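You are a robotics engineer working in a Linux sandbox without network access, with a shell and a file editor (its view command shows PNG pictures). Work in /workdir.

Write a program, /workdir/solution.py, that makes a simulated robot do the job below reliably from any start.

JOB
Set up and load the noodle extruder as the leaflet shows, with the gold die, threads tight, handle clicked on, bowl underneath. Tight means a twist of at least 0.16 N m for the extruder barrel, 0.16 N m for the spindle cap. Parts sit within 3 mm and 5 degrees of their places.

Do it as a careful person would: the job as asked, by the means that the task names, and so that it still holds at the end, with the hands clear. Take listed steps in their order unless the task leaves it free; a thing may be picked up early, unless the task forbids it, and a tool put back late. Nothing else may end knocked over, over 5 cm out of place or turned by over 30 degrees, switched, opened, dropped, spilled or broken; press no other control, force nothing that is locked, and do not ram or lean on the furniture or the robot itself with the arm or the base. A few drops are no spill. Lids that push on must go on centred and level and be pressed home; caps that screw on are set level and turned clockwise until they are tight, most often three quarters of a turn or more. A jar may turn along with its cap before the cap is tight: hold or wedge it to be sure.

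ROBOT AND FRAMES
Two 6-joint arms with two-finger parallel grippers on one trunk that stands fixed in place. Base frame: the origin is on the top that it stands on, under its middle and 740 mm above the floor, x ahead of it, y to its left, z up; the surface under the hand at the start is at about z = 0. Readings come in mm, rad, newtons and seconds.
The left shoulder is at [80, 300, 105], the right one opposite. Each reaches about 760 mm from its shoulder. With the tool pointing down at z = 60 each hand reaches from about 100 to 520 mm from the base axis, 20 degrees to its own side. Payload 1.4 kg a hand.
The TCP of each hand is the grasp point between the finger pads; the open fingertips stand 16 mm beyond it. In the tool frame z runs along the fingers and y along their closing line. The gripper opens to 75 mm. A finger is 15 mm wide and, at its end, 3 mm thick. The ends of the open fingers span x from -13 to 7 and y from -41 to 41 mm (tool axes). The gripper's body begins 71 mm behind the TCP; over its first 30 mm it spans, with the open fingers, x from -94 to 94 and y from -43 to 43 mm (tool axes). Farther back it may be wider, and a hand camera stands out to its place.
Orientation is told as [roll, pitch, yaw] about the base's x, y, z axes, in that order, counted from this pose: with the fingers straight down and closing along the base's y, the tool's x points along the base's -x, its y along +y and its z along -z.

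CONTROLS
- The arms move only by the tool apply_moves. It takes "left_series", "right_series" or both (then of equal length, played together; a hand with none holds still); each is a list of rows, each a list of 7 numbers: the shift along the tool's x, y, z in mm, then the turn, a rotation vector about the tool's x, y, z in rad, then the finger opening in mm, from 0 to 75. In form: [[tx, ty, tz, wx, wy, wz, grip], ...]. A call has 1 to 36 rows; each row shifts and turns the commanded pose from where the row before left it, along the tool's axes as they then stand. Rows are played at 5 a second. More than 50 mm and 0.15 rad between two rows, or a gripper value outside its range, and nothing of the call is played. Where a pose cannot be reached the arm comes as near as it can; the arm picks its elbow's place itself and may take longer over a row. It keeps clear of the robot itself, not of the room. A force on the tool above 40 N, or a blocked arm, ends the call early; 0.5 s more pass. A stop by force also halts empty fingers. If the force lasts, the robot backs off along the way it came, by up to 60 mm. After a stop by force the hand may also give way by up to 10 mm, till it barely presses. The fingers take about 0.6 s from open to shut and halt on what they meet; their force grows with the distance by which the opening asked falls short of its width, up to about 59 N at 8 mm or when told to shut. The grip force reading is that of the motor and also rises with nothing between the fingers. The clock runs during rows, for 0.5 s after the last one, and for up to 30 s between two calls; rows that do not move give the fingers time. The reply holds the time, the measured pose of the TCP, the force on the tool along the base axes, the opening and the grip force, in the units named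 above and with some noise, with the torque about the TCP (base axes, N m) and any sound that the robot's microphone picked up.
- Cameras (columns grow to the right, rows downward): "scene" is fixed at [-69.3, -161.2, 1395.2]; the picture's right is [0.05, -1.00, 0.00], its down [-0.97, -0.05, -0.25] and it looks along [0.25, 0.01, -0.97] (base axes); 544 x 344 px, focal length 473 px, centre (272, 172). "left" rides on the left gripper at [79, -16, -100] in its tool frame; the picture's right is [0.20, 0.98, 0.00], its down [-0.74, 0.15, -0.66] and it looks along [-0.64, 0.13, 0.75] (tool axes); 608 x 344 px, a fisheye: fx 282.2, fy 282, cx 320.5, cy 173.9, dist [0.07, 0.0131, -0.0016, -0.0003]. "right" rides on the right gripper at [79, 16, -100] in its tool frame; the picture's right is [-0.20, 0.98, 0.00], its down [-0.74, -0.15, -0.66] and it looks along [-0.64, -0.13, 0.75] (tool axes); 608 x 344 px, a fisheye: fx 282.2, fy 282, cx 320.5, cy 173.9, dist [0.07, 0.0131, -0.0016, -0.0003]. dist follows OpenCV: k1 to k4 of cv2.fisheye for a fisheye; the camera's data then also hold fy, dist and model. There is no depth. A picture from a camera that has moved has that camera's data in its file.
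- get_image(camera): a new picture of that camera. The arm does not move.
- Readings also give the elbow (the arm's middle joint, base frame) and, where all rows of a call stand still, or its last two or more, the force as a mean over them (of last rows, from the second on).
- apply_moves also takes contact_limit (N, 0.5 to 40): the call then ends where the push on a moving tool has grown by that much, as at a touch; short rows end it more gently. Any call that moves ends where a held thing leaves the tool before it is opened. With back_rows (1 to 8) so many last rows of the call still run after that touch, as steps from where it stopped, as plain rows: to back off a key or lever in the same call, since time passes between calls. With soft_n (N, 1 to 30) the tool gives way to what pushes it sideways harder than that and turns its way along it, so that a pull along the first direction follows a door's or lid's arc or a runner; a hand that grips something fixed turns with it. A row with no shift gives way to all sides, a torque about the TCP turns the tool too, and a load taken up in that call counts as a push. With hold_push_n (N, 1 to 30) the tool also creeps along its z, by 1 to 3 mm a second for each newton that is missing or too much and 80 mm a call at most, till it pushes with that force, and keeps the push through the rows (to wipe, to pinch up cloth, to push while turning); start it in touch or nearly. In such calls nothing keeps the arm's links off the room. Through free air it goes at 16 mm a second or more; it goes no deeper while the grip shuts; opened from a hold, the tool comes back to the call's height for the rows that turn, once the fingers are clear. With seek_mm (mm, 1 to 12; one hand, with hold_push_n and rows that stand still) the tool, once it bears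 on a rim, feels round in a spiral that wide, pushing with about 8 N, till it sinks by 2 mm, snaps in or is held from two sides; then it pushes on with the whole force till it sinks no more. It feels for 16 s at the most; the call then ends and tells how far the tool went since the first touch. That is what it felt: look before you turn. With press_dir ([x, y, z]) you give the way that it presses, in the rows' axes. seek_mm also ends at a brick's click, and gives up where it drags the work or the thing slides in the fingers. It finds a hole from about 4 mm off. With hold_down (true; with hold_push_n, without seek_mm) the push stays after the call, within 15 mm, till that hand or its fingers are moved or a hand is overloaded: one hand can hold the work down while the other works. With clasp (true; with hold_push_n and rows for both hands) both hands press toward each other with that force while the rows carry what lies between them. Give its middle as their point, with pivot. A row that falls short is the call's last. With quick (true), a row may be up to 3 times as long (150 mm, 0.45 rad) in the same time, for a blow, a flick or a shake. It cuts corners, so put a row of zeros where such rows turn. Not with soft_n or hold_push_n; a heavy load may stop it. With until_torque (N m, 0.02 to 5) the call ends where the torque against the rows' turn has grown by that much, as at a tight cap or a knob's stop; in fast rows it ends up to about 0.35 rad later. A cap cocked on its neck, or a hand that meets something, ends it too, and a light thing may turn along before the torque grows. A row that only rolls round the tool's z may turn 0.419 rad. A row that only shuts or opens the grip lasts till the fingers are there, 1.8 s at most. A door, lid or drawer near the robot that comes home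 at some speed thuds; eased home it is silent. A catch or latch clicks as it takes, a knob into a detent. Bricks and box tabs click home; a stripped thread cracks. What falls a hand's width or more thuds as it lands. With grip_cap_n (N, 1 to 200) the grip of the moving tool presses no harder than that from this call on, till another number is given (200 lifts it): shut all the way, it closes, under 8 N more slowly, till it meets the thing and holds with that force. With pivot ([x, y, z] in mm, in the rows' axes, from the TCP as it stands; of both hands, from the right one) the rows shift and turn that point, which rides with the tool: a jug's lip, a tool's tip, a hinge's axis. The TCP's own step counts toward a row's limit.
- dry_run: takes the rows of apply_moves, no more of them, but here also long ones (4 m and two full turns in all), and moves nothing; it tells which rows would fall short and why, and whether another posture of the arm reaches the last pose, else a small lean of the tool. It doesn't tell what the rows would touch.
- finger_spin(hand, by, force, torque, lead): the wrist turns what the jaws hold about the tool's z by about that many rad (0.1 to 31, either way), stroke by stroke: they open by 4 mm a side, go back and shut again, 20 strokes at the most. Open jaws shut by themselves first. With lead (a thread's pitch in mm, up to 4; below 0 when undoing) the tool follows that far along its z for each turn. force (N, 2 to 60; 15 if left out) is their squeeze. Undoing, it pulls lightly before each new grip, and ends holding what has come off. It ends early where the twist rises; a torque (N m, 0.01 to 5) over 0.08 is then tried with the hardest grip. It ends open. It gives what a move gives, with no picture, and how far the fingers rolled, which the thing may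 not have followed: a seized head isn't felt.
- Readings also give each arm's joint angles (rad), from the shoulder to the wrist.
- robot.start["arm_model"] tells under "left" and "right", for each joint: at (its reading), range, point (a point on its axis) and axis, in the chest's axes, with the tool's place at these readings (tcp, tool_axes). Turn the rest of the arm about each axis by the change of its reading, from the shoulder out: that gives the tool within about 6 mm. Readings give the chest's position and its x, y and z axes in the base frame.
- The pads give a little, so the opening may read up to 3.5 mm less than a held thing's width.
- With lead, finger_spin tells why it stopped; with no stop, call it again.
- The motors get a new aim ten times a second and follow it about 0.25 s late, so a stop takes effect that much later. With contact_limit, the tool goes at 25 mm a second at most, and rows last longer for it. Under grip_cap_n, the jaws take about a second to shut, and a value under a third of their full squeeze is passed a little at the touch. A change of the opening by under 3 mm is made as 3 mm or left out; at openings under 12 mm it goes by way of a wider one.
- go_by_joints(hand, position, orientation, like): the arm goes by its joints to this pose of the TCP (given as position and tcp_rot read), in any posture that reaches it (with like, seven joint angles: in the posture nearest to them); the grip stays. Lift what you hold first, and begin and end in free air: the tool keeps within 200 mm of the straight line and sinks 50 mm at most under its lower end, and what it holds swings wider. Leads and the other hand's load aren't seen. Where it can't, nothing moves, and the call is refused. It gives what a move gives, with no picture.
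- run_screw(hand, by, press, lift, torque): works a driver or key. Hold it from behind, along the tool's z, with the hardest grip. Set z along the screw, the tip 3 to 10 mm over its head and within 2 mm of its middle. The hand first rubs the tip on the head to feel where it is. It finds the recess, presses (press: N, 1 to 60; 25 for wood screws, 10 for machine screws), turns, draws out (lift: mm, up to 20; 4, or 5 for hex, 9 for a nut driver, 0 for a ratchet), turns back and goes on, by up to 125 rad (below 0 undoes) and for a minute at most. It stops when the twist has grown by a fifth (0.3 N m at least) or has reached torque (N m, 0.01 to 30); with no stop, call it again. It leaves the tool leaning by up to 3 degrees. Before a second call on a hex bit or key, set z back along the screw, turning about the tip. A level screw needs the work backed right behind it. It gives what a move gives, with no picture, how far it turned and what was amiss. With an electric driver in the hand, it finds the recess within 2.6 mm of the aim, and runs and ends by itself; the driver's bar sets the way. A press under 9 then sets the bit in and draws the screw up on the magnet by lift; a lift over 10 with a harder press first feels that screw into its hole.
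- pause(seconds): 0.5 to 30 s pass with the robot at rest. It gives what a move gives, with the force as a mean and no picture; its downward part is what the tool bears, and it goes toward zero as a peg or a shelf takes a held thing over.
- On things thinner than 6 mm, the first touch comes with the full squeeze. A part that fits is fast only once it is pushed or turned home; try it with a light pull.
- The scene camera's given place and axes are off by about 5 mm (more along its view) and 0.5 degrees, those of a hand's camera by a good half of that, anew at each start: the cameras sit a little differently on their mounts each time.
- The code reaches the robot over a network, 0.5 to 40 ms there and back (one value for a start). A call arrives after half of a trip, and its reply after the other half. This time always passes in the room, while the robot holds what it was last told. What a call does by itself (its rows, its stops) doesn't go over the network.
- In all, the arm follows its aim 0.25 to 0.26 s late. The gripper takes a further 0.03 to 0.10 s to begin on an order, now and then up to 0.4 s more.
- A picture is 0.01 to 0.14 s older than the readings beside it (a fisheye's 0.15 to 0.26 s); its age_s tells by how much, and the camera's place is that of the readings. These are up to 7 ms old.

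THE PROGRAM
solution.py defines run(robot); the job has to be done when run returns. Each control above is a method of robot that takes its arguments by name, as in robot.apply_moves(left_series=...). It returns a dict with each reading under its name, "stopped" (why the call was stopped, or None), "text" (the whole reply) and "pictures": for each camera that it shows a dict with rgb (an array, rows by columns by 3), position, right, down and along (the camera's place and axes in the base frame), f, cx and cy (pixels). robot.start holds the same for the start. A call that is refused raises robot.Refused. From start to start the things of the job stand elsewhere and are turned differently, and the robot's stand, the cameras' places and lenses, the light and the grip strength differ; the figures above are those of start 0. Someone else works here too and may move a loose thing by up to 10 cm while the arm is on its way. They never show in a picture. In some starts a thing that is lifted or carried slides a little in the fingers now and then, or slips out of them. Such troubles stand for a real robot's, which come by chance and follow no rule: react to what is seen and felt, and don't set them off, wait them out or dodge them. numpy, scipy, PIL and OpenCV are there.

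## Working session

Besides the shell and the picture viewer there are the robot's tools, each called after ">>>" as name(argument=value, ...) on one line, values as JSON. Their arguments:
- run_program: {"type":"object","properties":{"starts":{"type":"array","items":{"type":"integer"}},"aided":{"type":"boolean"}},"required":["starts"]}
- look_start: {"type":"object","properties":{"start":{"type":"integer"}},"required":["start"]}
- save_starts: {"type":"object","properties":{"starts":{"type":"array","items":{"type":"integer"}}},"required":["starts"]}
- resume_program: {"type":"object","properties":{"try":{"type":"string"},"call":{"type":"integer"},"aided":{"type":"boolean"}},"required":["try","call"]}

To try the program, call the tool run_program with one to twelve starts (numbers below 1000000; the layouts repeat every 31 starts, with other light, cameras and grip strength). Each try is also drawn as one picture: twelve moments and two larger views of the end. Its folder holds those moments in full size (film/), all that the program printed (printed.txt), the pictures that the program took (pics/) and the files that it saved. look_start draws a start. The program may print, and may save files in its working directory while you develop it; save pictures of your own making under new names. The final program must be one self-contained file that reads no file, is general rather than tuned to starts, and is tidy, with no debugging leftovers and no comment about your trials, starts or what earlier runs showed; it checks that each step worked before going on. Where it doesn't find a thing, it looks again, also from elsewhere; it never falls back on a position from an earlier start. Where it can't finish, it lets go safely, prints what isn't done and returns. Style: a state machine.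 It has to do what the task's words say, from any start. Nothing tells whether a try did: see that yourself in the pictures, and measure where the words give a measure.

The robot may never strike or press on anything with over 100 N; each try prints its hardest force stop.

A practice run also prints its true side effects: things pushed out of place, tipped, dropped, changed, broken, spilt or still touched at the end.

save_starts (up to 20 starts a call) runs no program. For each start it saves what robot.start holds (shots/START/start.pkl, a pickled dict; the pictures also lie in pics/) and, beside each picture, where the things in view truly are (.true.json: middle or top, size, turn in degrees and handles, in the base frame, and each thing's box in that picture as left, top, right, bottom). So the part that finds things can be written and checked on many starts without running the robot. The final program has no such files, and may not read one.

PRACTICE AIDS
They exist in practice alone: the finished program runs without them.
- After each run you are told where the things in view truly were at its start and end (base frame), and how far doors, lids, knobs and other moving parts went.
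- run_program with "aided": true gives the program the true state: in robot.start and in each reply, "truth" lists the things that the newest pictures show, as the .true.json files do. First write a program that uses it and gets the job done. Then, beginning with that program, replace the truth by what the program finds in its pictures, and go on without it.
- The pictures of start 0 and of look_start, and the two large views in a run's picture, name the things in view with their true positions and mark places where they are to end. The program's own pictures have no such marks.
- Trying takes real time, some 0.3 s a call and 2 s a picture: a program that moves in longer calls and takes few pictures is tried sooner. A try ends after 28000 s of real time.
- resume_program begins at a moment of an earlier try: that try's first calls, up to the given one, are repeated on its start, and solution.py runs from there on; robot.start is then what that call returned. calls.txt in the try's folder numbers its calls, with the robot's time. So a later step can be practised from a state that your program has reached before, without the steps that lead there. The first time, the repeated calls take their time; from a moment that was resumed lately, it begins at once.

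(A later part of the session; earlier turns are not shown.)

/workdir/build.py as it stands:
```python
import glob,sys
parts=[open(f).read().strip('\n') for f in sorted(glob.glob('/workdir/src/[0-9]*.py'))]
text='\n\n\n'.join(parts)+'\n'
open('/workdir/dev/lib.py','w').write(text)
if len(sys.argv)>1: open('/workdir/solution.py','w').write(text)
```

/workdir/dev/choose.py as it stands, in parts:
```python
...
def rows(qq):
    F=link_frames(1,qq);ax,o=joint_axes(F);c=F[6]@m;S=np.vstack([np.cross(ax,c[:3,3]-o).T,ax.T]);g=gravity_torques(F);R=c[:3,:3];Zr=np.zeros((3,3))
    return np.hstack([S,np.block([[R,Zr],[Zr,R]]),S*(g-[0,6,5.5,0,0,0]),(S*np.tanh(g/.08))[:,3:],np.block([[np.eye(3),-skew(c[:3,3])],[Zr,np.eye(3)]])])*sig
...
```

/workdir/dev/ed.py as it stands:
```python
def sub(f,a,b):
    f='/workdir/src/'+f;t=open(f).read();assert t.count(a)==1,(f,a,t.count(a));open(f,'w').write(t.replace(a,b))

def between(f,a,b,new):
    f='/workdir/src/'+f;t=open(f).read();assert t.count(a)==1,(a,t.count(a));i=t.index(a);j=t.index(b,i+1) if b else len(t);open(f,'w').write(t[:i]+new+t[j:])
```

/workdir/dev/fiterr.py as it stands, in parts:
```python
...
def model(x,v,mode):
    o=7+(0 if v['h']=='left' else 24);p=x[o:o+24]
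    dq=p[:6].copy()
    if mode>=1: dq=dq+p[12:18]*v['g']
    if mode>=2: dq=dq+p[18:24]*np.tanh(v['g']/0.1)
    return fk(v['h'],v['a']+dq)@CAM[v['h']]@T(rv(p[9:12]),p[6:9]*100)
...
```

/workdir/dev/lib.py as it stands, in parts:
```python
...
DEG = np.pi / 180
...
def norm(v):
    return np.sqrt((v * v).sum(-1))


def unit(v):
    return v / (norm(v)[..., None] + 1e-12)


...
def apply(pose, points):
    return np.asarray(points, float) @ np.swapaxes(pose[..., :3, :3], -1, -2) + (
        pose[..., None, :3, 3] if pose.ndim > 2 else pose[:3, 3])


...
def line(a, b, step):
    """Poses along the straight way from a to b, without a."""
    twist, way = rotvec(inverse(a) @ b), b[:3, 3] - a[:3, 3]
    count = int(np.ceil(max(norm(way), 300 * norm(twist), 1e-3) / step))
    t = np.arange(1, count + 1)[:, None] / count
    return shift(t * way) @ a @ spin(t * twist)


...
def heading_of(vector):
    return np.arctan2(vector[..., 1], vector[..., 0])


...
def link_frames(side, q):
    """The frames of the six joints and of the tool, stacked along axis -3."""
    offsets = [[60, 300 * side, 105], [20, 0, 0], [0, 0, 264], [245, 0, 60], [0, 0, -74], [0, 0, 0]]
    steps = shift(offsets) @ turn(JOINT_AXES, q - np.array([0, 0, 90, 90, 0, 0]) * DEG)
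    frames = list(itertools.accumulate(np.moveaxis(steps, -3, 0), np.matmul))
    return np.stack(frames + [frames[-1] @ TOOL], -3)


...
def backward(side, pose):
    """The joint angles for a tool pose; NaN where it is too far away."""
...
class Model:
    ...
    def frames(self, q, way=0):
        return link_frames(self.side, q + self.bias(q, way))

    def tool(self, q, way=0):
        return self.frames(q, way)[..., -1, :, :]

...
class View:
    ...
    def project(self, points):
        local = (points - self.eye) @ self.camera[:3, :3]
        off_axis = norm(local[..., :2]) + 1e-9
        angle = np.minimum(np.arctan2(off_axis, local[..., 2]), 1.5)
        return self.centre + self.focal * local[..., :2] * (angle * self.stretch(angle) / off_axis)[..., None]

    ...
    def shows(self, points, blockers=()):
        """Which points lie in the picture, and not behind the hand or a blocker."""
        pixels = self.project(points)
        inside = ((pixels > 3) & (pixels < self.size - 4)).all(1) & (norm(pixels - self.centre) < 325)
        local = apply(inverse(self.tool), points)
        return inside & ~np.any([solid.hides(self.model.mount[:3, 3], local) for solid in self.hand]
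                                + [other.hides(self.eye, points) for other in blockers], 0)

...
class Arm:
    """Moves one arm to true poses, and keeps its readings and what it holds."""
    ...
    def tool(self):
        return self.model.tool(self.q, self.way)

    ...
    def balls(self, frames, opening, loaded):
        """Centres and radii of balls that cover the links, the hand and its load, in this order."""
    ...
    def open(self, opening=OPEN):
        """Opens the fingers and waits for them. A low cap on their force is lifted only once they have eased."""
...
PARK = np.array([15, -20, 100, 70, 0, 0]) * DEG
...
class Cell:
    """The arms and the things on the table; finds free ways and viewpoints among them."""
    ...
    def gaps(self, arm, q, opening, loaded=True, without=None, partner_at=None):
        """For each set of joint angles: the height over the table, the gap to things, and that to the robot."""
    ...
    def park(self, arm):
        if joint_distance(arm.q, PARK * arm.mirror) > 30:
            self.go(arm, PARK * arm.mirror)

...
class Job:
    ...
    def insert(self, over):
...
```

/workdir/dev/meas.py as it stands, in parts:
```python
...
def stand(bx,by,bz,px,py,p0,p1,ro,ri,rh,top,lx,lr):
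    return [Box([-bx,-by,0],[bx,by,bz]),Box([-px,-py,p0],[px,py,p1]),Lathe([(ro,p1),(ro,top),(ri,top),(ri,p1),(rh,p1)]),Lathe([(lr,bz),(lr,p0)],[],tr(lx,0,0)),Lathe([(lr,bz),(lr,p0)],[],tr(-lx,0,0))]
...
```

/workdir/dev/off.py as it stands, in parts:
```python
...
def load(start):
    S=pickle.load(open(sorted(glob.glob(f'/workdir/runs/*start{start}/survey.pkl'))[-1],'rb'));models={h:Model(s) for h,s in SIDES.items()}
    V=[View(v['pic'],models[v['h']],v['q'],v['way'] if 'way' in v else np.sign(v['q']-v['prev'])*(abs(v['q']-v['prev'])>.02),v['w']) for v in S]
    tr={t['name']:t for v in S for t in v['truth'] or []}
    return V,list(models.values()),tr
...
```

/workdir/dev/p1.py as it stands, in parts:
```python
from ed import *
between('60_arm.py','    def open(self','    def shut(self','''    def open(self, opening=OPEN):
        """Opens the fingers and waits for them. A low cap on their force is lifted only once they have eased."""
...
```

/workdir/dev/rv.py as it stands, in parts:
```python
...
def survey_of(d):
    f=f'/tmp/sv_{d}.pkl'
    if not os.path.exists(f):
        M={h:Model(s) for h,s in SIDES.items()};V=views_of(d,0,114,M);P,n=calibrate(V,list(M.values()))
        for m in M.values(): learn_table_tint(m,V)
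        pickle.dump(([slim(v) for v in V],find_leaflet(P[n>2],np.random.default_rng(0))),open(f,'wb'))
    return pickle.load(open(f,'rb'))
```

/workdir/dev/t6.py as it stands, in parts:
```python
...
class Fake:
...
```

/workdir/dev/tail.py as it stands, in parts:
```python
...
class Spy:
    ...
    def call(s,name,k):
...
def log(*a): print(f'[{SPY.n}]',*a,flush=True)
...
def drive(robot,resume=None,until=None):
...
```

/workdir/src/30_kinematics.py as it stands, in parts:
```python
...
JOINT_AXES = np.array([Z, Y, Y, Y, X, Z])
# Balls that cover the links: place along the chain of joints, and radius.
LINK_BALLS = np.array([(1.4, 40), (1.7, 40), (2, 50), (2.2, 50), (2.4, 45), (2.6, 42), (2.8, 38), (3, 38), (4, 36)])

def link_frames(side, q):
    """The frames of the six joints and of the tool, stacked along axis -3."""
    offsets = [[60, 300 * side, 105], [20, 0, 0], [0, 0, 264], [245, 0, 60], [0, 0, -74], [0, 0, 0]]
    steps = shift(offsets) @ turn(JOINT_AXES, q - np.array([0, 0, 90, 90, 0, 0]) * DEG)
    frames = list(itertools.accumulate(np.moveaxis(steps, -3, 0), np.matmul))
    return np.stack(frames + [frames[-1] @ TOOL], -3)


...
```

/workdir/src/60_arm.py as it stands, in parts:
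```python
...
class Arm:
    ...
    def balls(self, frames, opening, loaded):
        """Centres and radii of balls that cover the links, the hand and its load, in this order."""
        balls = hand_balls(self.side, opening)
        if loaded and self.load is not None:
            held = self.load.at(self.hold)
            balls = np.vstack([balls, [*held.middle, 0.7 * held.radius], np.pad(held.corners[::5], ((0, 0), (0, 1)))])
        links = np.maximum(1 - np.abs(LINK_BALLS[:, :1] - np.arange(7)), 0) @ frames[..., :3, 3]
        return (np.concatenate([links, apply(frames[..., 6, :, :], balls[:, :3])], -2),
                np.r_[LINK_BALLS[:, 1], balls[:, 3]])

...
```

View /workdir/runs/037_start53/film.png

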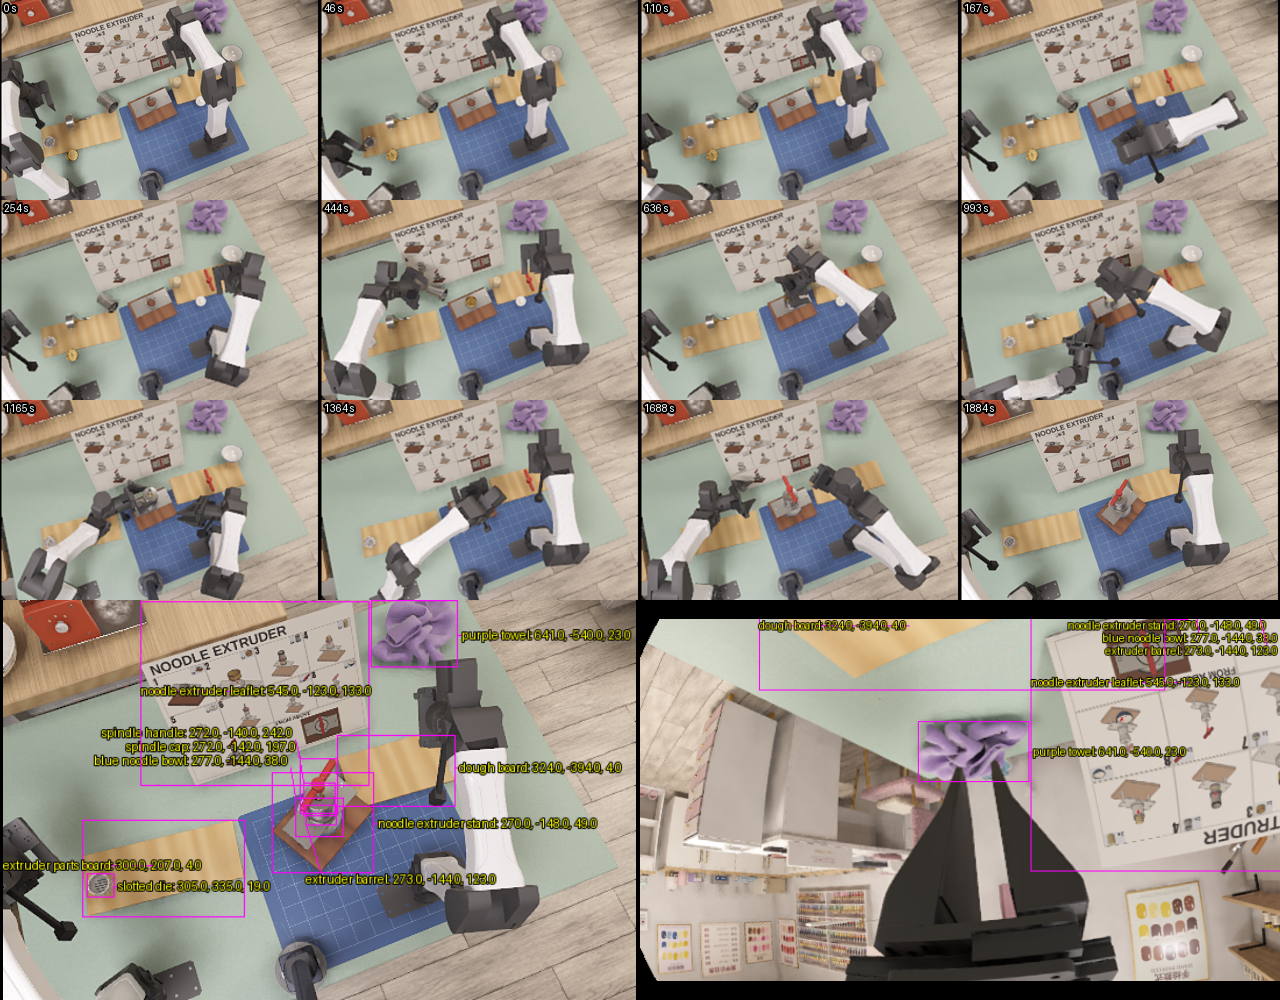

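```bash
cd /workdir/runs/037_start53; sed -n '/^\[724\]/,$p' out.txt | grep -v TRUTH | cut -c1-200; tail -12 calls.txt | cut -c1-260; ls jobs | tr '\n' ' '; sed -n '/^\[39[0-9]\]/,/^\[402\]/p' out.txt | cut -c1-200; sed -n 392,404p calls.txt | cut -c1-200
```

```text
[724] == CHECK handle t=1505 real=918 cpu=42
[732]   fit#56 n2 stand 0.70 d[ 2.3  1.1 -3.4] r0.3
[732]   fit#57 n3 stand 0.69 d[ 0.1 -0.5  1.6] r0.3 handle 0.85 d[-0.   0.2 -0.5] r0.2
[732]   CLOSE#58 handle c [  0.4   0.1 238.3] tilt 0.4 true c [ -0.6   0.1 238.5] tilt 0 eyes [100  -6 416] [-187   -5  316]
[732] == PICK bowl t=1530 real=944 cpu=45
[732]   plan right lean 47 relay False
[740]   fit#59 n2 bowl 0.70 d[0.9 0.5 1.5] r0.3
[743]   fit#60 n2 bowl 0.58 d[-2.2 -0.4  1.6] r0.6
[745]   settled [-0.8  0.3 -1. ]
[747]   shut right 4.8 (0.1, 51.9)
[750]   fit#61 n1 bowl 0.33 d[ 7.5 -3.5  0.6] r7.8
[750]   fit#62 n20 bowl 0.66 d[-0.3  1.6  7.3] r10.7
[750] == CARRY bowl t=1566 real=982 cpu=48
[753]   fit#63 n2 stand 0.63 d[ 0.9 -1.9  3. ] r0.4
[767]   fit#64 n1 bowl 0.61 d[-0.4 -0.5  0.1] r0.2
[767]   fit#65 n1 stand 0.61 d[-1.1 -0.3 -1.6] r0.3 bowl 0.67 d[0. 0. 0.] r0.7
[767]   CLOSE#66 bowl c [  0.8 -93.6  72.1] tilt 3.3 true c [  0.8 -93.3  71.5] tilt 4 eyes [  28 -238  100] [-251  132  112] [-249 -176  176]
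[773] == SEAT bowl t=1644 real=1126 cpu=62
[781]   fit#67 n1 bowl 0.58 d[-1.4 -0.3  0.3] r0.1
[781]   fit#68 n20 bowl 0.58 d[-1.4 -0.1  2.2] r4.6
[781]   fit#69 n10 bowl 0.27 d[-5.1 -5.   6.7] r32.4
[781]   fit#70 n1 stand 0.60 d[-1.8 -1.3  0.1] r0.2 bowl 0.61 d[ 0.  0. -0.] r1.1
[781]   CLOSE#71 bowl c [-2.2  0.  41.3] tilt 5.0 true c [-1.6  0.1 40.5] tilt 5 eyes [  95 -110   69] [-249 -176  176] [-246  142  101]
[783]   settled [-0.4 -0.   0.2]
[793]   settled [0.9 2.5 2.2]
[797] == CHECK bowl t=1679 real=1202 cpu=67
[805]   fit#72 n2 stand 0.59 d[3.6 1.1 0.7] r0.1
[805]   fit#73 n3 stand 0.65 d[-0.1 -0.1 -0. ] r0.3 bowl 0.61 d[3.8 3.  2.9] r1.9
[805]   CLOSE#74 bowl c [-4.   3.  36.4] tilt 2.5 true c [-4.6  1.3 34.5] tilt 0 eyes [ 174 -124  187] [-205 -141  167]
[812]   fit#75 n2 stand 0.59 d[0.1 0.1 0.1] r0.3
[812]   fit#76 n3 stand 0.64 d[ 0.1 -0.  -0.1] r0.2 bowl 0.60 d[3.2 3.9 1.7] r3.6
[812]   CLOSE#77 bowl c [-4.6  2.  35.4] tilt 1.1 true c [-4.6  1.3 34.5] tilt 0 eyes [ 174 -124  187] [-205 -141  167] [ 36 138 298] [-245  111  119]
CHECK: the bowl does not sit right
[812] == RECOVER bowl t=1727 real=1255 cpu=79
[813] == PICK bowl t=1733 real=1260 cpu=79
[813]   plan right lean 47 relay False
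[821]   fit#78 n2 bowl 0.45 d[-0.4  2.8 -4.1] r3.0
[825]   fit#79 n2 bowl 0.49 d[-1.7 -1.5  3.3] r2.0
[834]   settled [-0.1 -0.4 -0.7]
[836]   shut right 4.1 (0.1, 52.1)
[839]   fit#80 n1 bowl 0.42 d[4.8 2.9 2.2] r7.4
[839]   fit#81 n20 bowl 0.61 d[-4.7 -6.2  4.7] r7.6
[839] == CARRY bowl t=1778 real=1321 cpu=82
[842]   fit#82 n2 stand 0.56 d[-2.3 -2.5  1.1] r0.4
[842] == SEAT bowl t=1789 real=1345 cpu=83
[849]   fit#83 n1 bowl 0.61 d[-0.1 -0.4 -0. ] r0.2
[849]   fit#84 n1 stand 0.62 d[-1.2 -0.6 -1. ] r0.4 bowl 0.62 d[0. 0. 0.] r0.5
[849]   CLOSE#85 bowl c [-4.9  2.1 49.6] tilt 7.9 true c [-4.5  2.3 49.5] tilt 9 eyes [  92 -109   69] [-258  108   91] [-256 -169  171]
[855]   settled [ 0.1 -0.1 -0. ]
[863]   fit#86 n1 bowl 0.59 d[-0.4  0.1  0.1] r0.6
[863]   fit#87 n20 bowl 0.59 d[-2.2 -5.2  0.5] r5.3
[863]   fit#88 n10 bowl 0.25 d[ 4.7 -4.5 -0.7] r29.6
[863]   fit#89 n1 stand 0.65 d[-1.3  1.1 -0.6] r0.3 bowl 0.45 d[0. 0. 0.] r1.2
[863]   CLOSE#90 bowl c [ 0.6  0.7 41.7] tilt 5.3 true c [ 1.4  0.9 41.5] tilt 5 eyes [  99 -109   68] [-255 -169  171] [-213  156  169]
[868]   settled [ 0.1 -0.  -0.2]
[878]   settled [1.1 1.1 1.6]
[882] == CHECK bowl t=1845 real=1470 cpu=90
[889]   fit#91 n2 stand 0.62 d[ 4.   1.1 -0.8] r0.4
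[889]   fit#92 n3 stand 0.67 d[ 0.  0. -0.] r0.1 bowl 0.51 d[3.6 0.1 0.7] r4.0
[889]   CLOSE#93 bowl c [-0.6  1.8 34.1] tilt 2.4 true c [-1.5  2.1 34.5] tilt 0 eyes [ 107 -108  233] [-228  -53  172]
[889] == FINISH  t=1864 real=1494 cpu=94
[892] END [] t=1884 real=1517
881 1842.2 s apply_moves
882 1844.7 s apply_moves
883 1851.8 s apply_moves
884 1852.7 s apply_moves
885 1852.8 s get_image
886 1861.3 s apply_moves
887 1862.6 s apply_moves
888 1863.6 s apply_moves
889 1863.6 s get_image
890 1872.4 s apply_moves
891 1881.7 s apply_moves
892 1883.6 s apply_moves
372.pkl 402.pkl 409.pkl 426.pkl 442.pkl 470.pkl 476.pkl 493.pkl 511.pkl 542.pkl 549.pkl 649.pkl 656.pkl 671.pkl 688.pkl 724.pkl 732.pkl 750.pkl 773.pkl 797.pkl 812.pkl 813.pkl 839.pkl 842.pkl 882.pkl 889.pkl [395]   lower 44.4/44.3 off [-0.4  0.2] F [0.2 0.3 0.1]
[401]   OPEN 55 41.5
[402] == CHECK dough t=895 real=50 cpu=3
392 879.9 s apply_moves
393 880.7 s apply_moves
394 881.4 s apply_moves
395 882.2 s apply_moves
396 883.1 s apply_moves
397 888.7 s apply_moves
398 889.6 s apply_moves
399 890.6 s apply_moves
400 891.5 s apply_moves
401 892.5 s apply_moves
402 895.0 s apply_moves
403 903.8 s apply_moves
404 905.7 s apply_moves
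```

```bash
cd /workdir/dev; cat rv.py | head -40; cat t6.py | head -30; ls ../runs/037_start53/film | tr '\n' ' '; ls ../runs/037_start53/ ; ls ../runs/037_start53/pics | tail -8
```

```text
"""rebuild views from a run's pics"""
import sys;sys.path.insert(0,'/workdir/dev')
from tail import *
def jobs_of(d): return sorted(glob.glob(f'/workdir/runs/{d}/jobs/*.pkl'),key=lambda f:int(f.split('/')[-1][:-4]))
def views_of(d,lo,hi,models,opening=75):
    V=[];prev={}
    for f in sorted(glob.glob(f'/workdir/runs/{d}/pics/*_*t.json'),key=lambda f:int(f.split('/')[-1].split('_')[0])):
        n,h=f.split('/')[-1][:-5].split('_');n=int(n)
        if not lo<=n<=hi: continue
        j=json.load(open(f));j['rgb']=cv2.imread(f[:-4]+'png')[...,::-1];C=shift(j['position']);C[:3,:3]=np.c_[j['right'],j['down'],j['along']]
        q=backward(SIDES[h],C@inverse(camera_mount(SIDES[h])));w=np.sign(q-prev.get(h,q));prev[h]=q
        V.append(View(j,models[h],q,w,opening));V[-1].n=n
    return V
import json
def survey_of(d):
    f=f'/tmp/sv_{d}.pkl'
    if not os.path.exists(f):
        M={h:Model(s) for h,s in SIDES.items()};V=views_of(d,0,114,M);P,n=calibrate(V,list(M.values()))
        for m in M.values(): learn_table_tint(m,V)
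        pickle.dump(([slim(v) for v in V],find_leaflet(P[n>2],np.random.default_rng(0))),open(f,'wb'))
    return pickle.load(open(f,'rb'))
from off import *
class Fake:
    def __init__(s,k=0): s.start=pickle.load(open(f'/workdir/shots/{k}/start.pkl','rb'))
if __name__=='__main__':
  for s in sys.argv[1:]:
    V,M,tr,P,n=calibrated(s);c=Cell(Fake());t=time.time()
    c.fixtures+=find_leaflet(P[n>2],c.random)
    miss=identify([c.stand],V,WORKSPACE,c.things())
    miss+=identify([p for p in c.parts.values() if p is not c.stand],V,WORKSPACE,c.things())
    R={k:p.pose for k,p in c.parts.items() if p.pose is not None}
    A=np.array([apply(R[k],MID[k]) for k in R]);B=np.array([tr[NAMES[k]]['centre'] for k in R]);ok=norm(A-B)<40
    for _ in range(3):
        a,b=A[ok].mean(0),B[ok].mean(0);Rm=Rotation.align_vectors(np.vstack([B[ok]-b,300*Z]),np.vstack([A[ok]-a,300*Z]))[0];E=Rm.apply(A-a)+b-B;ok=norm(E)<max(5,2*np.median(norm(E)))
    print('start',s,'t%.0f'%(time.time()-t),(Rm.as_rotvec()/DEG).round(1),(b-a).round(1),'missing',[p.name for p in miss],'leaflet',c.fixtures[-1].shapes[0].low.round(),c.fixtures[-1].shapes[0].high.round())
    for k,e in zip(R,E): print(f' {k[:6]}',*e.round().astype(int),'T%.0f'%(tilt_of(R[k])/DEG-tr[NAMES[k]]['tilt']),end=' |')
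    print();pickle.dump(R,open(f'/tmp/found{s}.pkl','wb'))
00_0s.png 01_46s.png 02_110s.png 03_167s.png 04_254s.png 05_444s.png 06_636s.png 07_993s.png 08_1165s.png 09_1364s.png 10_1688s.png 11_1884s.png calls.txt
film
film.png
fits
jobs
out.txt
pics
printed.txt
prof
solution.py
921_left.json
921_left.png
923_right.json
923_right.png
945_right.json
945_right.png
949_left.json
949_left.png
```

```bash
cd /workdir/dev; cat > t30.py <<'EOF'
from rv import *
job,state,n,tr=pickle.load(open('/workdir/runs/037_start53/jobs/889.pkl','rb'))
c=job.cell
print([ (s.name, s.pose[:3,3].round(), round(heading_of(s.pose[:3,0])/DEG)) for s in c.stand.shapes if isinstance(s,Part)], c.stand.pose[:3,3], heading_of(c.stand.pose[:3,0])/DEG)
for arm in c.arms:
    cs=c.way(arm,PARK*arm.mirror)
    print(arm.name,(arm.q/DEG).round(),arm.opening)
    for a,b in zip([arm.q]+cs,cs):
        q=np.linspace(a,b,12);g=c.gaps(arm,q,arm.opening)
        for qq,gg in zip(q,g): print((qq/DEG).round(),gg.round(),arm.model.tool(qq)[:3,3].round())
        print()
    arm.q=PARK*arm.mirror
EOF
python3 t30.py
```

```text
[('gold die', array([ 0.,  0., 81.]), 90), ('barrel', array([ 0.,  0., 81.]), 100), ('dough', array([ 0.,  0., 84.]), 110), ('piston', array([  0.,   0., 146.]), 120), ('cap', array([  0.,   0., 147.]), 0), ('handle', array([  0.,   0., 228.]), 90), ('bowl', array([ 0.,  0., 15.]), 70)] [ 307.55 -112.04   -4.36] -84.84609242844847
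left [-29.  12. 111.  35. -48.  20.] 75.0
[-29.  12. 111.  35. -48.  20.] [70. 55. 96.] [297.  21. 107.]
[-25.   9. 110.  38. -43.  18.] [ 79.  71. 127.] [318.  47. 116.]
[-21.   6. 109.  41. -39.  16.] [ 90.  91. 135.] [335.  76. 125.]
[-17.   3. 108.  45. -35.  14.] [101. 104. 132.] [348. 107. 134.]
[-13.   0. 107.  48. -30.  12.] [112. 114. 127.] [358. 139. 144.]
[ -9.  -3. 106.  51. -26.  11.] [125. 129. 121.] [362. 173. 154.]
[ -5.  -6. 105.  54. -22.   9.] [138. 141. 115.] [363. 207. 165.]
[ -1.  -9. 104.  57. -17.   7.] [151. 134. 108.] [359. 241. 176.]
[  3. -11. 103.  60. -13.   5.] [165. 136. 101.] [350. 274. 187.]
[  7. -14. 102.  64.  -9.   4.] [172. 146.  94.] [336. 306. 199.]
[ 11. -17. 101.  67.  -4.   2.] [171. 161.  86.] [319. 335. 210.]
[ 15. -20. 100.  70.   0.   0.] [169. 179.  78.] [297. 362. 222.]

right [ 72. -17. 132.  77. -23.  67.] 14.0
[ 72. -17. 132.  77. -23.  67.] [91. 67. 46.] [ 201. -194.  102.]
[ 68. -17. 132.  77. -23.  65.] [91. 61. 47.] [ 207. -204.  103.]
[ 64. -17. 132.  76. -22.  63.] [92. 58. 48.] [ 214. -214.  103.]
[ 60. -18. 132.  76. -22.  61.] [92. 58. 49.] [ 219. -225.  104.]
[ 55. -18. 132.  75. -22.  59.] [92. 59. 51.] [ 224. -235.  105.]
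[ 51. -19. 132.  75. -22.  58.] [93. 58. 51.] [ 228. -246.  105.]
[ 47. -19. 131.  74. -22.  56.] [93. 52. 51.] [ 231. -257.  106.]
[ 43. -20. 131.  74. -22.  54.] [94. 46. 51.] [ 234. -269.  107.]
[ 39. -20. 131.  73. -22.  52.] [94. 46. 50.] [ 236. -280.  107.]
[ 34. -21. 131.  73. -22.  50.] [95. 50. 50.] [ 237. -292.  108.]
[ 30. -21. 131.  73. -22.  49.] [95. 55. 50.] [ 237. -303.  109.]
[ 26. -22. 131.  72. -22.  47.] [96. 60. 50.] [ 237. -315.  109.]

[ 26. -22. 131.  72. -22.  47.] [96. 60. 50.] [ 237. -315.  109.]
[ 22. -22. 128.  72. -20.  43.] [103.  65.  60.] [ 242. -316.  116.]
[ 19. -21. 125.  72. -18.  38.] [110.  74.  57.] [ 247. -317.  124.]
[ 15. -21. 123.  72. -16.  34.] [119.  76.  53.] [ 253. -319.  132.]
[ 11. -21. 120.  71. -14.  30.] [127.  86.  50.] [ 260. -322.  141.]
[  7. -21. 117.  71. -12.  26.] [137. 102.  48.] [ 267. -325.  151.]
[  4. -21. 114.  71. -10.  21.] [148. 116.  48.] [ 274. -329.  162.]
[ -0. -21. 111.  71.  -8.  17.] [159. 133.  51.] [ 281. -334.  173.]
[ -4. -20. 108.  71.  -6.  13.] [169. 153.  55.] [ 288. -341.  185.]
[ -8. -20. 106.  70.  -4.   9.] [169. 170.  61.] [ 295. -348.  199.]
[-11. -20. 103.  70.  -2.   4.] [169. 182.  69.] [ 301. -356.  213.]
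[-15. -20. 100.  70.  -0.  -0.] [169. 183.  78.] [ 307. -364.  228.]
```

```bash
cd /workdir/dev; cat > t31.py <<'EOF'
from rv import *
job,state,n,tr=pickle.load(open('/workdir/runs/037_start53/jobs/889.pkl','rb'))
c=job.cell
for a in c.arms: print(a.name,(a.q/DEG).round(1),(a.aim/DEG).round(1),(a.model.values[0]/DEG).round(1))
import tail
class R:
    def apply_moves(s,**k):
        for n,v in k.items(): print(n,len(v),np.abs(np.array(v)).max(0))
        return None
def read(s,r): pass
Arm.read=read
def play(s,aims,**k):
    print(s.name,len(aims));print((aims[::3]/DEG).round());s.q=s.aim=aims[-1]
Arm.play=play
for a in c.arms: c.park(a)
EOF
python3 t31.py; cat ../runs/037_start53/pics/945_right.json
```

```text
left [-29.   11.6 110.8  35.  -47.8  19.6] [-29.1  11.7 110.5  35.5 -48.   19.8] [ 1.4  0.2  0.7 -1.2 -2.   2.2]
right [ 72.2 -16.5 132.   77.1 -22.7  66.5] [ 73.  -16.6 132.   78.1 -22.6  66.4] [ 1.6 -0.   0.4 -3.7 -2.  -0.4]
left 27
[[-29.  12. 110.  36. -48.  20.]
 [-26.  10. 110.  38. -45.  19.]
 [-21.   6. 109.  42. -39.  16.]
 [-14.   1. 107.  47. -31.  13.]
 [ -6.  -5. 105.  54. -22.   9.]
 [  2. -11. 103.  60. -14.   6.]
 [  9. -16. 101.  65.  -7.   3.]
 [ 13. -19. 100.  69.  -2.   1.]
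 [ 15. -20. 100.  70.   0.   0.]]
right 43
[[ 73. -17. 132.  78. -23.  66.]
 [ 68. -17. 132.  77. -23.  64.]
 [ 59. -18. 132.  76. -22.  61.]
 [ 48. -19. 132.  75. -22.  56.]
 [ 37. -21. 131.  73. -22.  51.]
 [ 29. -21. 131.  72. -22.  48.]
 [ 26. -22. 131.  72. -22.  47.]
 [ 24. -22. 130.  72. -21.  45.]
 [ 19. -21. 126.  72. -18.  39.]
 [ 11. -21. 120.  71. -14.  30.]
 [  3. -21. 113.  71.  -9.  20.]
 [ -6. -20. 107.  70.  -5.  11.]
 [-12. -20. 102.  70.  -2.   4.]
 [-15. -20. 100.  70.  -0.   0.]
 [-15. -20. 100.  70.   0.   0.]]
{"position": [211.4, -233.7, 229.2], "right": [-0.7643, -0.6437, -0.0386], "down": [-0.6292, 0.7311, 0.264], "along": [-0.1417, 0.2261, -0.9637], "f": 282.2, "cx": 320.5, "cy": 173.9, "fy": 282.0, "dist": [0.07, 0.0131, -0.0016, -0.0003], "model": "fisheye", "age_s": 0.247}
```

```bash
cd /workdir; cat > solution.py <<'EOF'
import sys;sys.path.insert(0,'/workdir/dev')
import tail
from tail import *
def chunked(s,**k):
    key=[n for n in k if n.endswith('series')][0];rows=k[key];h=key[:-7]
    for b in range(0,len(rows),4):
        r=s.call('apply_moves',{**k,key:rows[b:b+4]});raw=r[h+'_joint angles']
        log(h,np.round(np.array(raw)/DEG),r[h+'_position'],r[h+'_force'],r[h+'_elbow'],[(t['name'][-6:],t['centre'],t['yaw']) for t in r.get('truth',[]) if t['name'] in('spindle handle','noodle extruder stand')])
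        if h=='right': s.call('get_image',dict(camera='scene'))
    return r
Spy.apply_moves=chunked
def run(robot): drive(robot,'/workdir/runs/037_start53/jobs/889.pkl',None)
EOF
```

```text
(no output)
```

>>> resume_program(try="037_start53", call=889, aided=true)

```text
start 53: the program ran to its end; ended at 1887 s after 29 calls; force stops 0; side effects: none; picture: runs/038_start53/film.png
truly, at the start (base frame, mm): noodle extruder stand middle [293.0, -115.0, 47.0], turned -85.0 degrees; round hole die middle [221.0, 261.0, 15.0], turned 96.0 degrees; buckwheat dough roll middle [358.0, -255.0, 39.0], turned 166.0 degrees; extruder piston middle [247.0, -326.0, 16.0], turned 70.0 degrees; blue noodle bowl middle [399.0, -546.0, 23.0], turned 22.0 degrees; extruder barrel middle [381.0, 61.0, 32.0], turned 28.0 degrees; spindle cap middle [349.0, 193.0, 37.0], turned -70.0 degrees; spindle handle middle [324.0, -400.0, 19.0], turned -94.0 degrees; slotted die middle [305.0, 335.0, 19.0], turned -97.0 degrees; dough board middle [324.0, -394.0, 4.0], turned -94.0 degrees; extruder parts board middle [300.0, 207.0, 4.0], turned -97.0 degrees; noodle extruder leaflet middle [545.0, -123.0, 133.0], turned -91.0 degrees; purple towel middle [641.0, -540.0, 23.0], its own corners [[645.0, -459.0, 3.0], [530.0, -557.0, 9.0], [741.0, -599.0, 3.0], [609.0, -466.0, 48.0]], 27% lying open
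truly, at the end (base frame, mm): noodle extruder stand middle [293.0, -114.0, 47.0], turned -86.0 degrees; extruder piston middle [298.0, -115.0, 158.0], turned 50.0 degrees; blue noodle bowl middle [302.0, -114.0, 35.0], turned 72.0 degrees; extruder barrel middle [298.0, -114.0, 120.0], turned -16.0 degrees; spindle cap middle [409.0, -167.0, 21.0], turned 125.0 degrees; spindle handle middle [310.0, -47.0, 92.0], turned 125.0 degrees; slotted die middle [305.0, 335.0, 19.0], turned -97.0 degrees; dough board middle [324.0, -394.0, 4.0], turned -94.0 degrees; extruder parts board middle [300.0, 207.0, 4.0], turned -97.0 degrees; noodle extruder leaflet middle [546.0, -123.0, 133.0], turned -91.0 degrees; purple towel middle [641.0, -540.0, 23.0], its own corners [[645.0, -459.0, 3.0], [530.0, -557.0, 9.0], [741.0, -599.0, 3.0], [609.0, -466.0, 48.0]], 27% lying open
```

```bash
cd /workdir/runs/038_start53; grep -v TRUTH out.txt | cut -c1-260; ls pics | tail -30 | tr '\n' ' '
```

```text
[889] == FINISH  t=0 real=0 cpu=1
[890] left [ 27.  10.   0. 110.  37.  45.  19.] [306.5, 33.4, 109.8] [4.3, -1.3, -0.3] [119.0, 269.9, 365.0] [(' stand', [293.0, -114.0, 47.0], -86.0), ('handle', [310.0, -47.0, 92.0], 125.0)]
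[891] left [ 19.   5.   0. 108.  43.  53.  16.] [339.7, 86.9, 128.6] [1.7, -1.4, 0.5] [98.9, 286.0, 368.0] [(' stand', [293.0, -114.0, 47.0], -86.0), ('handle', [310.0, -47.0, 92.0], 125.0)]
[892] left [  9.  -3.   0. 106.  51.  64.  11.] [360.5, 173.3, 153.6] [3.7, -0.5, 2.0] [68.2, 299.2, 369.0] [(' stand', [293.0, -114.0, 47.0], -86.0), ('handle', [310.0, -47.0, 92.0], 125.0)]
[893] left [ -2. -11.   0. 104.  59.  76.   6.] [350.4, 264.2, 184.1] [0.8, -1.3, -1.3] [30.9, 298.9, 363.9] [(' stand', [293.0, -114.0, 47.0], -86.0), ('handle', [310.0, -47.0, 92.0], 125.0)]
[894] left [-10. -17.   0. 101.  66.  85.   3.] [319.4, 331.6, 208.8] [-0.3, -1.1, -2.3] [5.9, 290.0, 358.0] [(' stand', [293.0, -114.0, 47.0], -86.0), ('handle', [310.0, -47.0, 92.0], 125.0)]
[895] left [-14. -20.   0. 101.  69.  89.   0.] [297.6, 359.4, 221.5] [1.3, -1.4, -1.5] [-7.0, 283.0, 353.9] [(' stand', [293.0, -114.0, 47.0], -86.0), ('handle', [310.0, -47.0, 92.0], 125.0)]
[896] left [-15. -20.   0. 101.  69.  90.   0.] [296.7, 361.0, 221.7] [0.9, -0.5, -1.0] [-6.9, 281.8, 352.9] [(' stand', [293.0, -114.0, 47.0], -86.0), ('handle', [310.0, -47.0, 92.0], 125.0)]
[897] right [ 67. -17.   0. 132.  76. 113. -65.] [202.1, -219.8, 102.9] [0.2, 3.1, -0.1] [39.1, -351.1, 358.2] [(' stand', [293.0, -114.0, 47.0], -86.0), ('handle', [310.0, -47.0, 92.0], 125.0)]
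[899] right [ 55. -18.   0. 132.  75. 112. -60.] [216.3, -248.4, 104.2] [-2.0, 1.0, 0.0] [25.0, -349.0, 356.1] [(' stand', [293.0, -114.0, 47.0], -86.0), ('handle', [310.0, -47.0, 92.0], 125.0)]
[901] right [ 40. -19.   0. 131.  73. 112. -53.] [225.4, -285.7, 106.3] [2.2, 4.2, 2.1] [7.9, -343.0, 353.9] [(' stand', [293.0, -114.0, 47.0], -86.0), ('handle', [310.0, -47.0, 92.0], 125.0)]
[903] right [ 28. -21.   0. 131.  72. 112. -48.] [226.7, -314.0, 107.4] [0.3, 1.8, -0.2] [-3.9, -335.0, 352.0] [(' stand', [293.0, -114.0, 47.0], -86.0), ('handle', [310.0, -47.0, 92.0], 125.0)]
[905] right [ 25. -21.   0. 131.  71. 111. -47.] [225.6, -321.3, 107.0] [1.3, 1.9, 1.7] [-7.0, -332.1, 351.0] [(' stand', [293.0, -114.0, 47.0], -86.0), ('handle', [310.0, -47.0, 92.0], 125.0)]
[907] right [ 21. -21.   0. 128.  71. 109. -41.] [231.2, -321.5, 115.4] [-0.6, -0.4, -1.4] [-9.0, -326.1, 352.0] [(' stand', [293.0, -114.0, 47.0], -86.0), ('handle', [310.0, -47.0, 92.0], 125.0)]
[909] right [ 11. -21.   0. 120.  71. 104. -30.] [247.2, -325.7, 136.7] [-2.0, -0.4, -1.1] [-12.1, -314.0, 352.0] [(' stand', [293.0, -114.0, 47.0], -86.0), ('handle', [310.0, -47.0, 92.0], 125.0)]
[911] right [ -0. -21.   0. 112.  70.  98. -17.] [268.6, -336.6, 167.1] [2.7, 0.6, 1.8] [-13.2, -300.0, 352.0] [(' stand', [293.0, -114.0, 47.0], -86.0), ('handle', [310.0, -47.0, 92.0], 125.0)]
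[913] right [-10. -20.   0. 105.  70.  93.  -5.] [286.7, -352.0, 199.9] [-1.5, 2.6, -3.6] [-10.0, -287.9, 353.1] [(' stand', [293.0, -114.0, 47.0], -86.0), ('handle', [310.0, -47.0, 92.0], 125.0)]
[915] right [-15. -20.   0. 101.  69.  90.   0.] [294.4, -362.6, 219.5] [-1.8, 0.5, -3.0] [-7.9, -282.1, 352.8] [(' stand', [293.0, -114.0, 47.0], -86.0), ('handle', [310.0, -47.0, 92.0], 125.0)]
[917] right [-15. -20.   0. 101.  69.  90.   0.] [294.5, -363.1, 219.6] [-0.5, 0.1, -1.9] [-7.9, -282.1, 352.8] [(' stand', [293.0, -114.0, 47.0], -86.0), ('handle', [310.0, -47.0, 92.0], 125.0)]
[918] END [] t=1887 real=29
951_left.json 951_left.png 960_scene.json 960_scene.png 962_scene.json 962_scene.png 964_scene.json 964_scene.png 966_scene.json 966_scene.png 968_scene.json 968_scene.png 970_scene.json 970_scene.png 972_scene.json 972_scene.png 974_scene.json 974_scene.png 976_scene.json 976_scene.png 978_scene.json 978_scene.png 980_scene.json 980_scene.png 
```

```bash
cd /workdir/dev; cat > t32.py <<'EOF'
from rv import *
job,state,n,tr=pickle.load(open('/workdir/runs/037_start53/jobs/889.pkl','rb'))
c=job.cell;arm=c.arms[1];out=[]
for k,raw in ((960,[67,-17,0,132,76,113,-65]),(962,[55,-18,0,132,75,112,-60]),(964,[40,-19,0,131,73,112,-53]),(966,[28,-21,0,131,72,112,-48])):
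    f=f'/workdir/runs/038_start53/pics/{k}_scene';j=json.load(open(f+'.json'));im=cv2.resize(cv2.imread(f+'.png'),None,fx=3,fy=3,interpolation=cv2.INTER_CUBIC)
    def pr(P):
        d=P-j['position'];z=d@j['along'];return (np.c_[d@j['right'],d@j['down']]/z[:,None]*j['f']+[j['cx'],j['cy']])*3,z
    raw=np.array(raw)*DEG;q=arm.mirror*[-raw[0],raw[1],raw[3],raw[4],raw[5]-np.pi/2,raw[6]]
    C,R=arm.balls(arm.model.frames(q),14,False);p,z=pr(C)
    for a,r,zz in zip(p,R,z):
        if r>12: cv2.circle(im,tuple(a.astype(int)),int(r/zz*j['f']*3),(0,255,0),1)
    p,_=pr(np.array([[243,-118,240.],[353,-110,240],[298,-114,240],[298,-114,160]]));p=p.astype(int);cv2.line(im,tuple(p[0]),tuple(p[1]),(0,0,255),2);cv2.line(im,tuple(p[2]),tuple(p[3]),(0,0,255),2)
    x,y=p[2];out.append(im[max(0,y-150):y+330,x-200:x+440])
cv2.imwrite('../view/a.png',np.vstack([np.hstack(out[:2]),np.hstack(out[2:])]))
EOF
python3 t32.py
```

```text
(no output)
```

View /workdir/view/a.png

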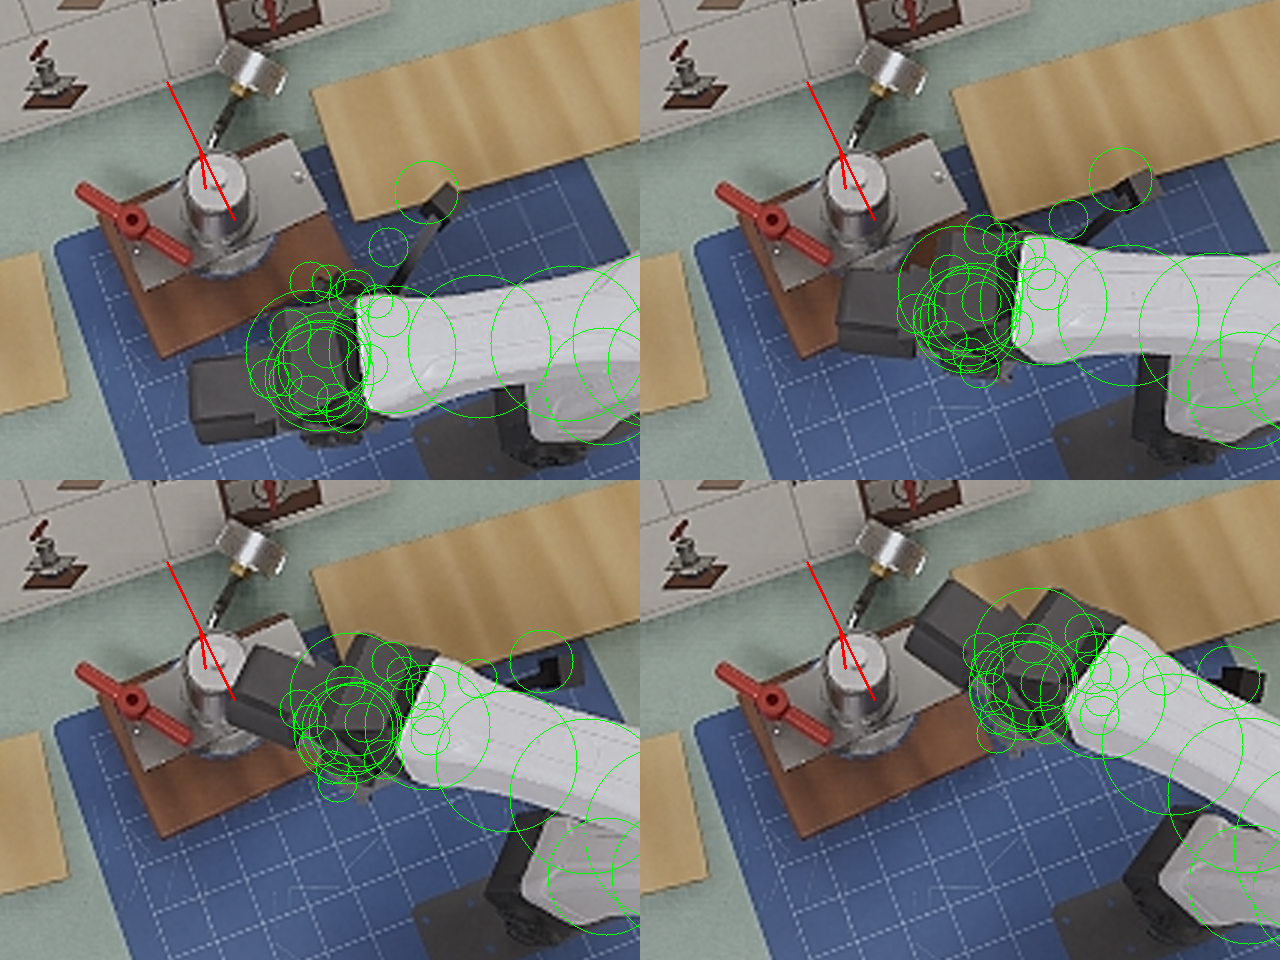

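```bash
cd /workdir/dev; python3 - <<'EOF'
from ed import *
between('30_kinematics.py','# Balls that cover the links','\n\n\ndef link_frames','''# Balls that cover the links: the joint that carries each, its place in that joint's frame, and its radius.
LINK_BALLS = np.array([(1, 0, 0, 105, 40), (1, 0, 0, 185, 40), (2, 0, 0, 0, 50), (2, 49, 0, 25, 50), (2, 98, 0, 45, 45),
                       (2, 147, 0, 55, 42), (2, 196, 0, 60, 38), (3, 0, 0, 0, 44), (4, 0, 0, 0, 36),
                       (3, 45, 0, -20, 30), (3, 45, 0, -74, 36), (3, 75, 0, -74, 42)])''')
sub('60_arm.py','''        links = np.maximum(1 - np.abs(LINK_BALLS[:, :1] - np.arange(7)), 0) @ frames[..., :3, 3]
        return (np.concatenate([links, apply(frames[..., 6, :, :], balls[:, :3])], -2),
                np.r_[LINK_BALLS[:, 1], balls[:, 3]])''','''        links = apply(frames[..., LINK_BALLS[:, 0], :, :], LINK_BALLS[:, None, 1:4])[..., 0, :]
        return (np.concatenate([links, apply(frames[..., 6, :, :], balls[:, :3])], -2),
                np.r_[LINK_BALLS[:, 4], balls[:, 3]])''')
EOF
cd ..; python3 build.py; cd dev; cat > t33.py <<'EOF'
from rv import *
from t6 import Fake
c=Cell(Fake());out=[]
d=sys.argv[1]
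V,_=survey_of(d)
M={v.model.side:v.model for v in V}
for a in c.arms: a.model=M[a.side]
cand=[]
for v in V[2:]:
    o=c.arms[v.model.side>0];q=o.q if o.side<0 else PARK*o.mirror
    C,R=o.balls(o.model.frames(q),75,False);s=v.shows(C[:len(LINK_BALLS)]).sum()
    cand.append((s-norm(v.eye-C[8])/200,v,C,R))
for s,v,C,R in sorted(cand,key=first)[::-1][:4]:
    im=cv2.resize(v.rgb[...,::-1],None,fx=2,fy=2,interpolation=cv2.INTER_CUBIC)
    for cc,r in zip(C,R):
        if r<12: continue
        u=unit(cc-v.eye);a=unit(np.cross(u,Z));b=np.cross(u,a);t=np.linspace(0,6.3,30)[:,None]
        cv2.polylines(im,[(v.project(cc+r*(np.cos(t)*a+np.sin(t)*b))*2).astype(np.int32)],False,(0,255,0),1)
    p=(v.project(C[7:8])[0]*2).astype(int);x=np.clip(p[0]-320,0,1216-640);y=np.clip(p[1]-240,0,688-480);out.append(im[y:y+480,x:x+640]);print(s)
cv2.imwrite('../view/a.png',np.vstack([np.hstack(out[:2]),np.hstack(out[2:])]))
EOF
python3 t33.py 035_start53
```

```text
-0.2283224088888698
-1.5913599487467156
-1.613537787574564
-1.6688958203394435
```

View /workdir/view/a.png

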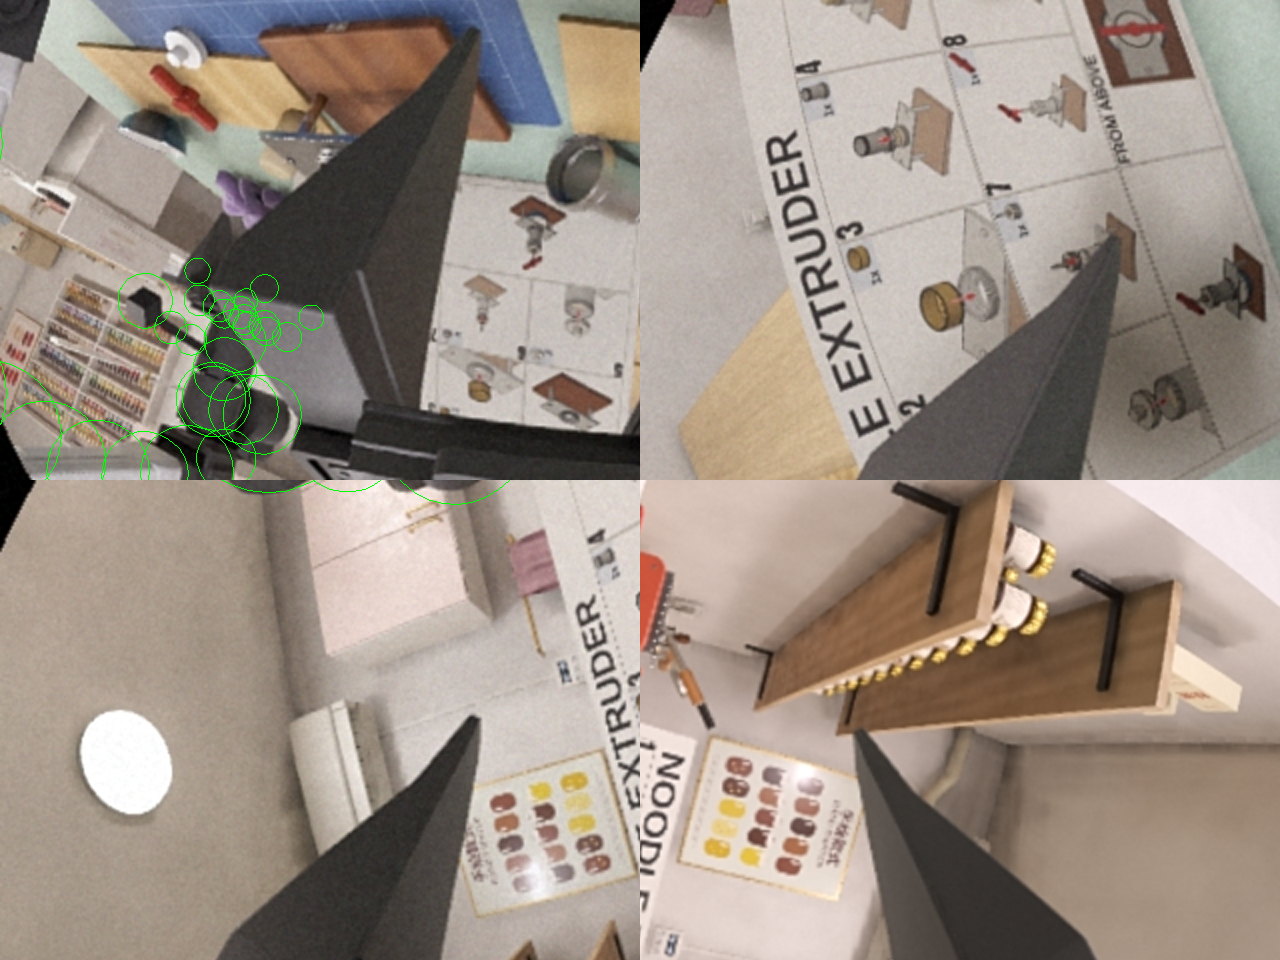

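```bash
cd /workdir/dev; cat > t34.py <<'EOF'
from rv import *
from t6 import Fake
c=Cell(Fake());out=[];cand=[]
for d in sys.argv[1:]:
  for f in glob.glob(f'/workdir/runs/{d}/fits/*.pkl'):
    parts,views,bl=pickle.load(open(f,'rb'))
    H=[b for b in bl if b.name=='hand']
    if len(H)!=1 or len(views)!=3: continue
    for v in views[1:]:
        o=c.arms[v.model.side>0];q=backward(o.side,H[0].pose)
        C,R=o.balls(link_frames(o.side,q),40,False);s=v.shows(C[6:len(LINK_BALLS)]).sum()
        cand.append((s-norm(v.eye-C[8])/300,v,C,R))
for s,v,C,R in sorted(cand,key=first)[::-1][:12:2]:
    im=cv2.resize(v.rgb[...,::-1],None,fx=1.5,fy=1.5,interpolation=cv2.INTER_CUBIC)
    for cc,r in zip(C,R):
        if r<12: continue
        u=unit(cc-v.eye);a=unit(np.cross(u,Z));b=np.cross(u,a);t=np.linspace(0,6.3,30)[:,None]
        cv2.polylines(im,[(v.project(cc+r*(np.cos(t)*a+np.sin(t)*b))*1.5).astype(np.int32)],False,(0,255,0),1)
    p=(v.project(C[8:9])[0]*1.5).astype(int);x=np.clip(p[0]-220,0,912-440);y=np.clip(p[1]-220,0,516-440);out.append(im[y:y+440,x:x+440]);print(s)
cv2.imwrite('../view/a.png',np.vstack([np.hstack(out[:3]),np.hstack(out[3:])]))
EOF
python3 t34.py 037_start53 035_start46 035_start61
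```

```text
4.948123008676525
4.755339643760758
4.153836866115919
3.4601480215060056
3.0257291345213178
2.8979554924616107
```

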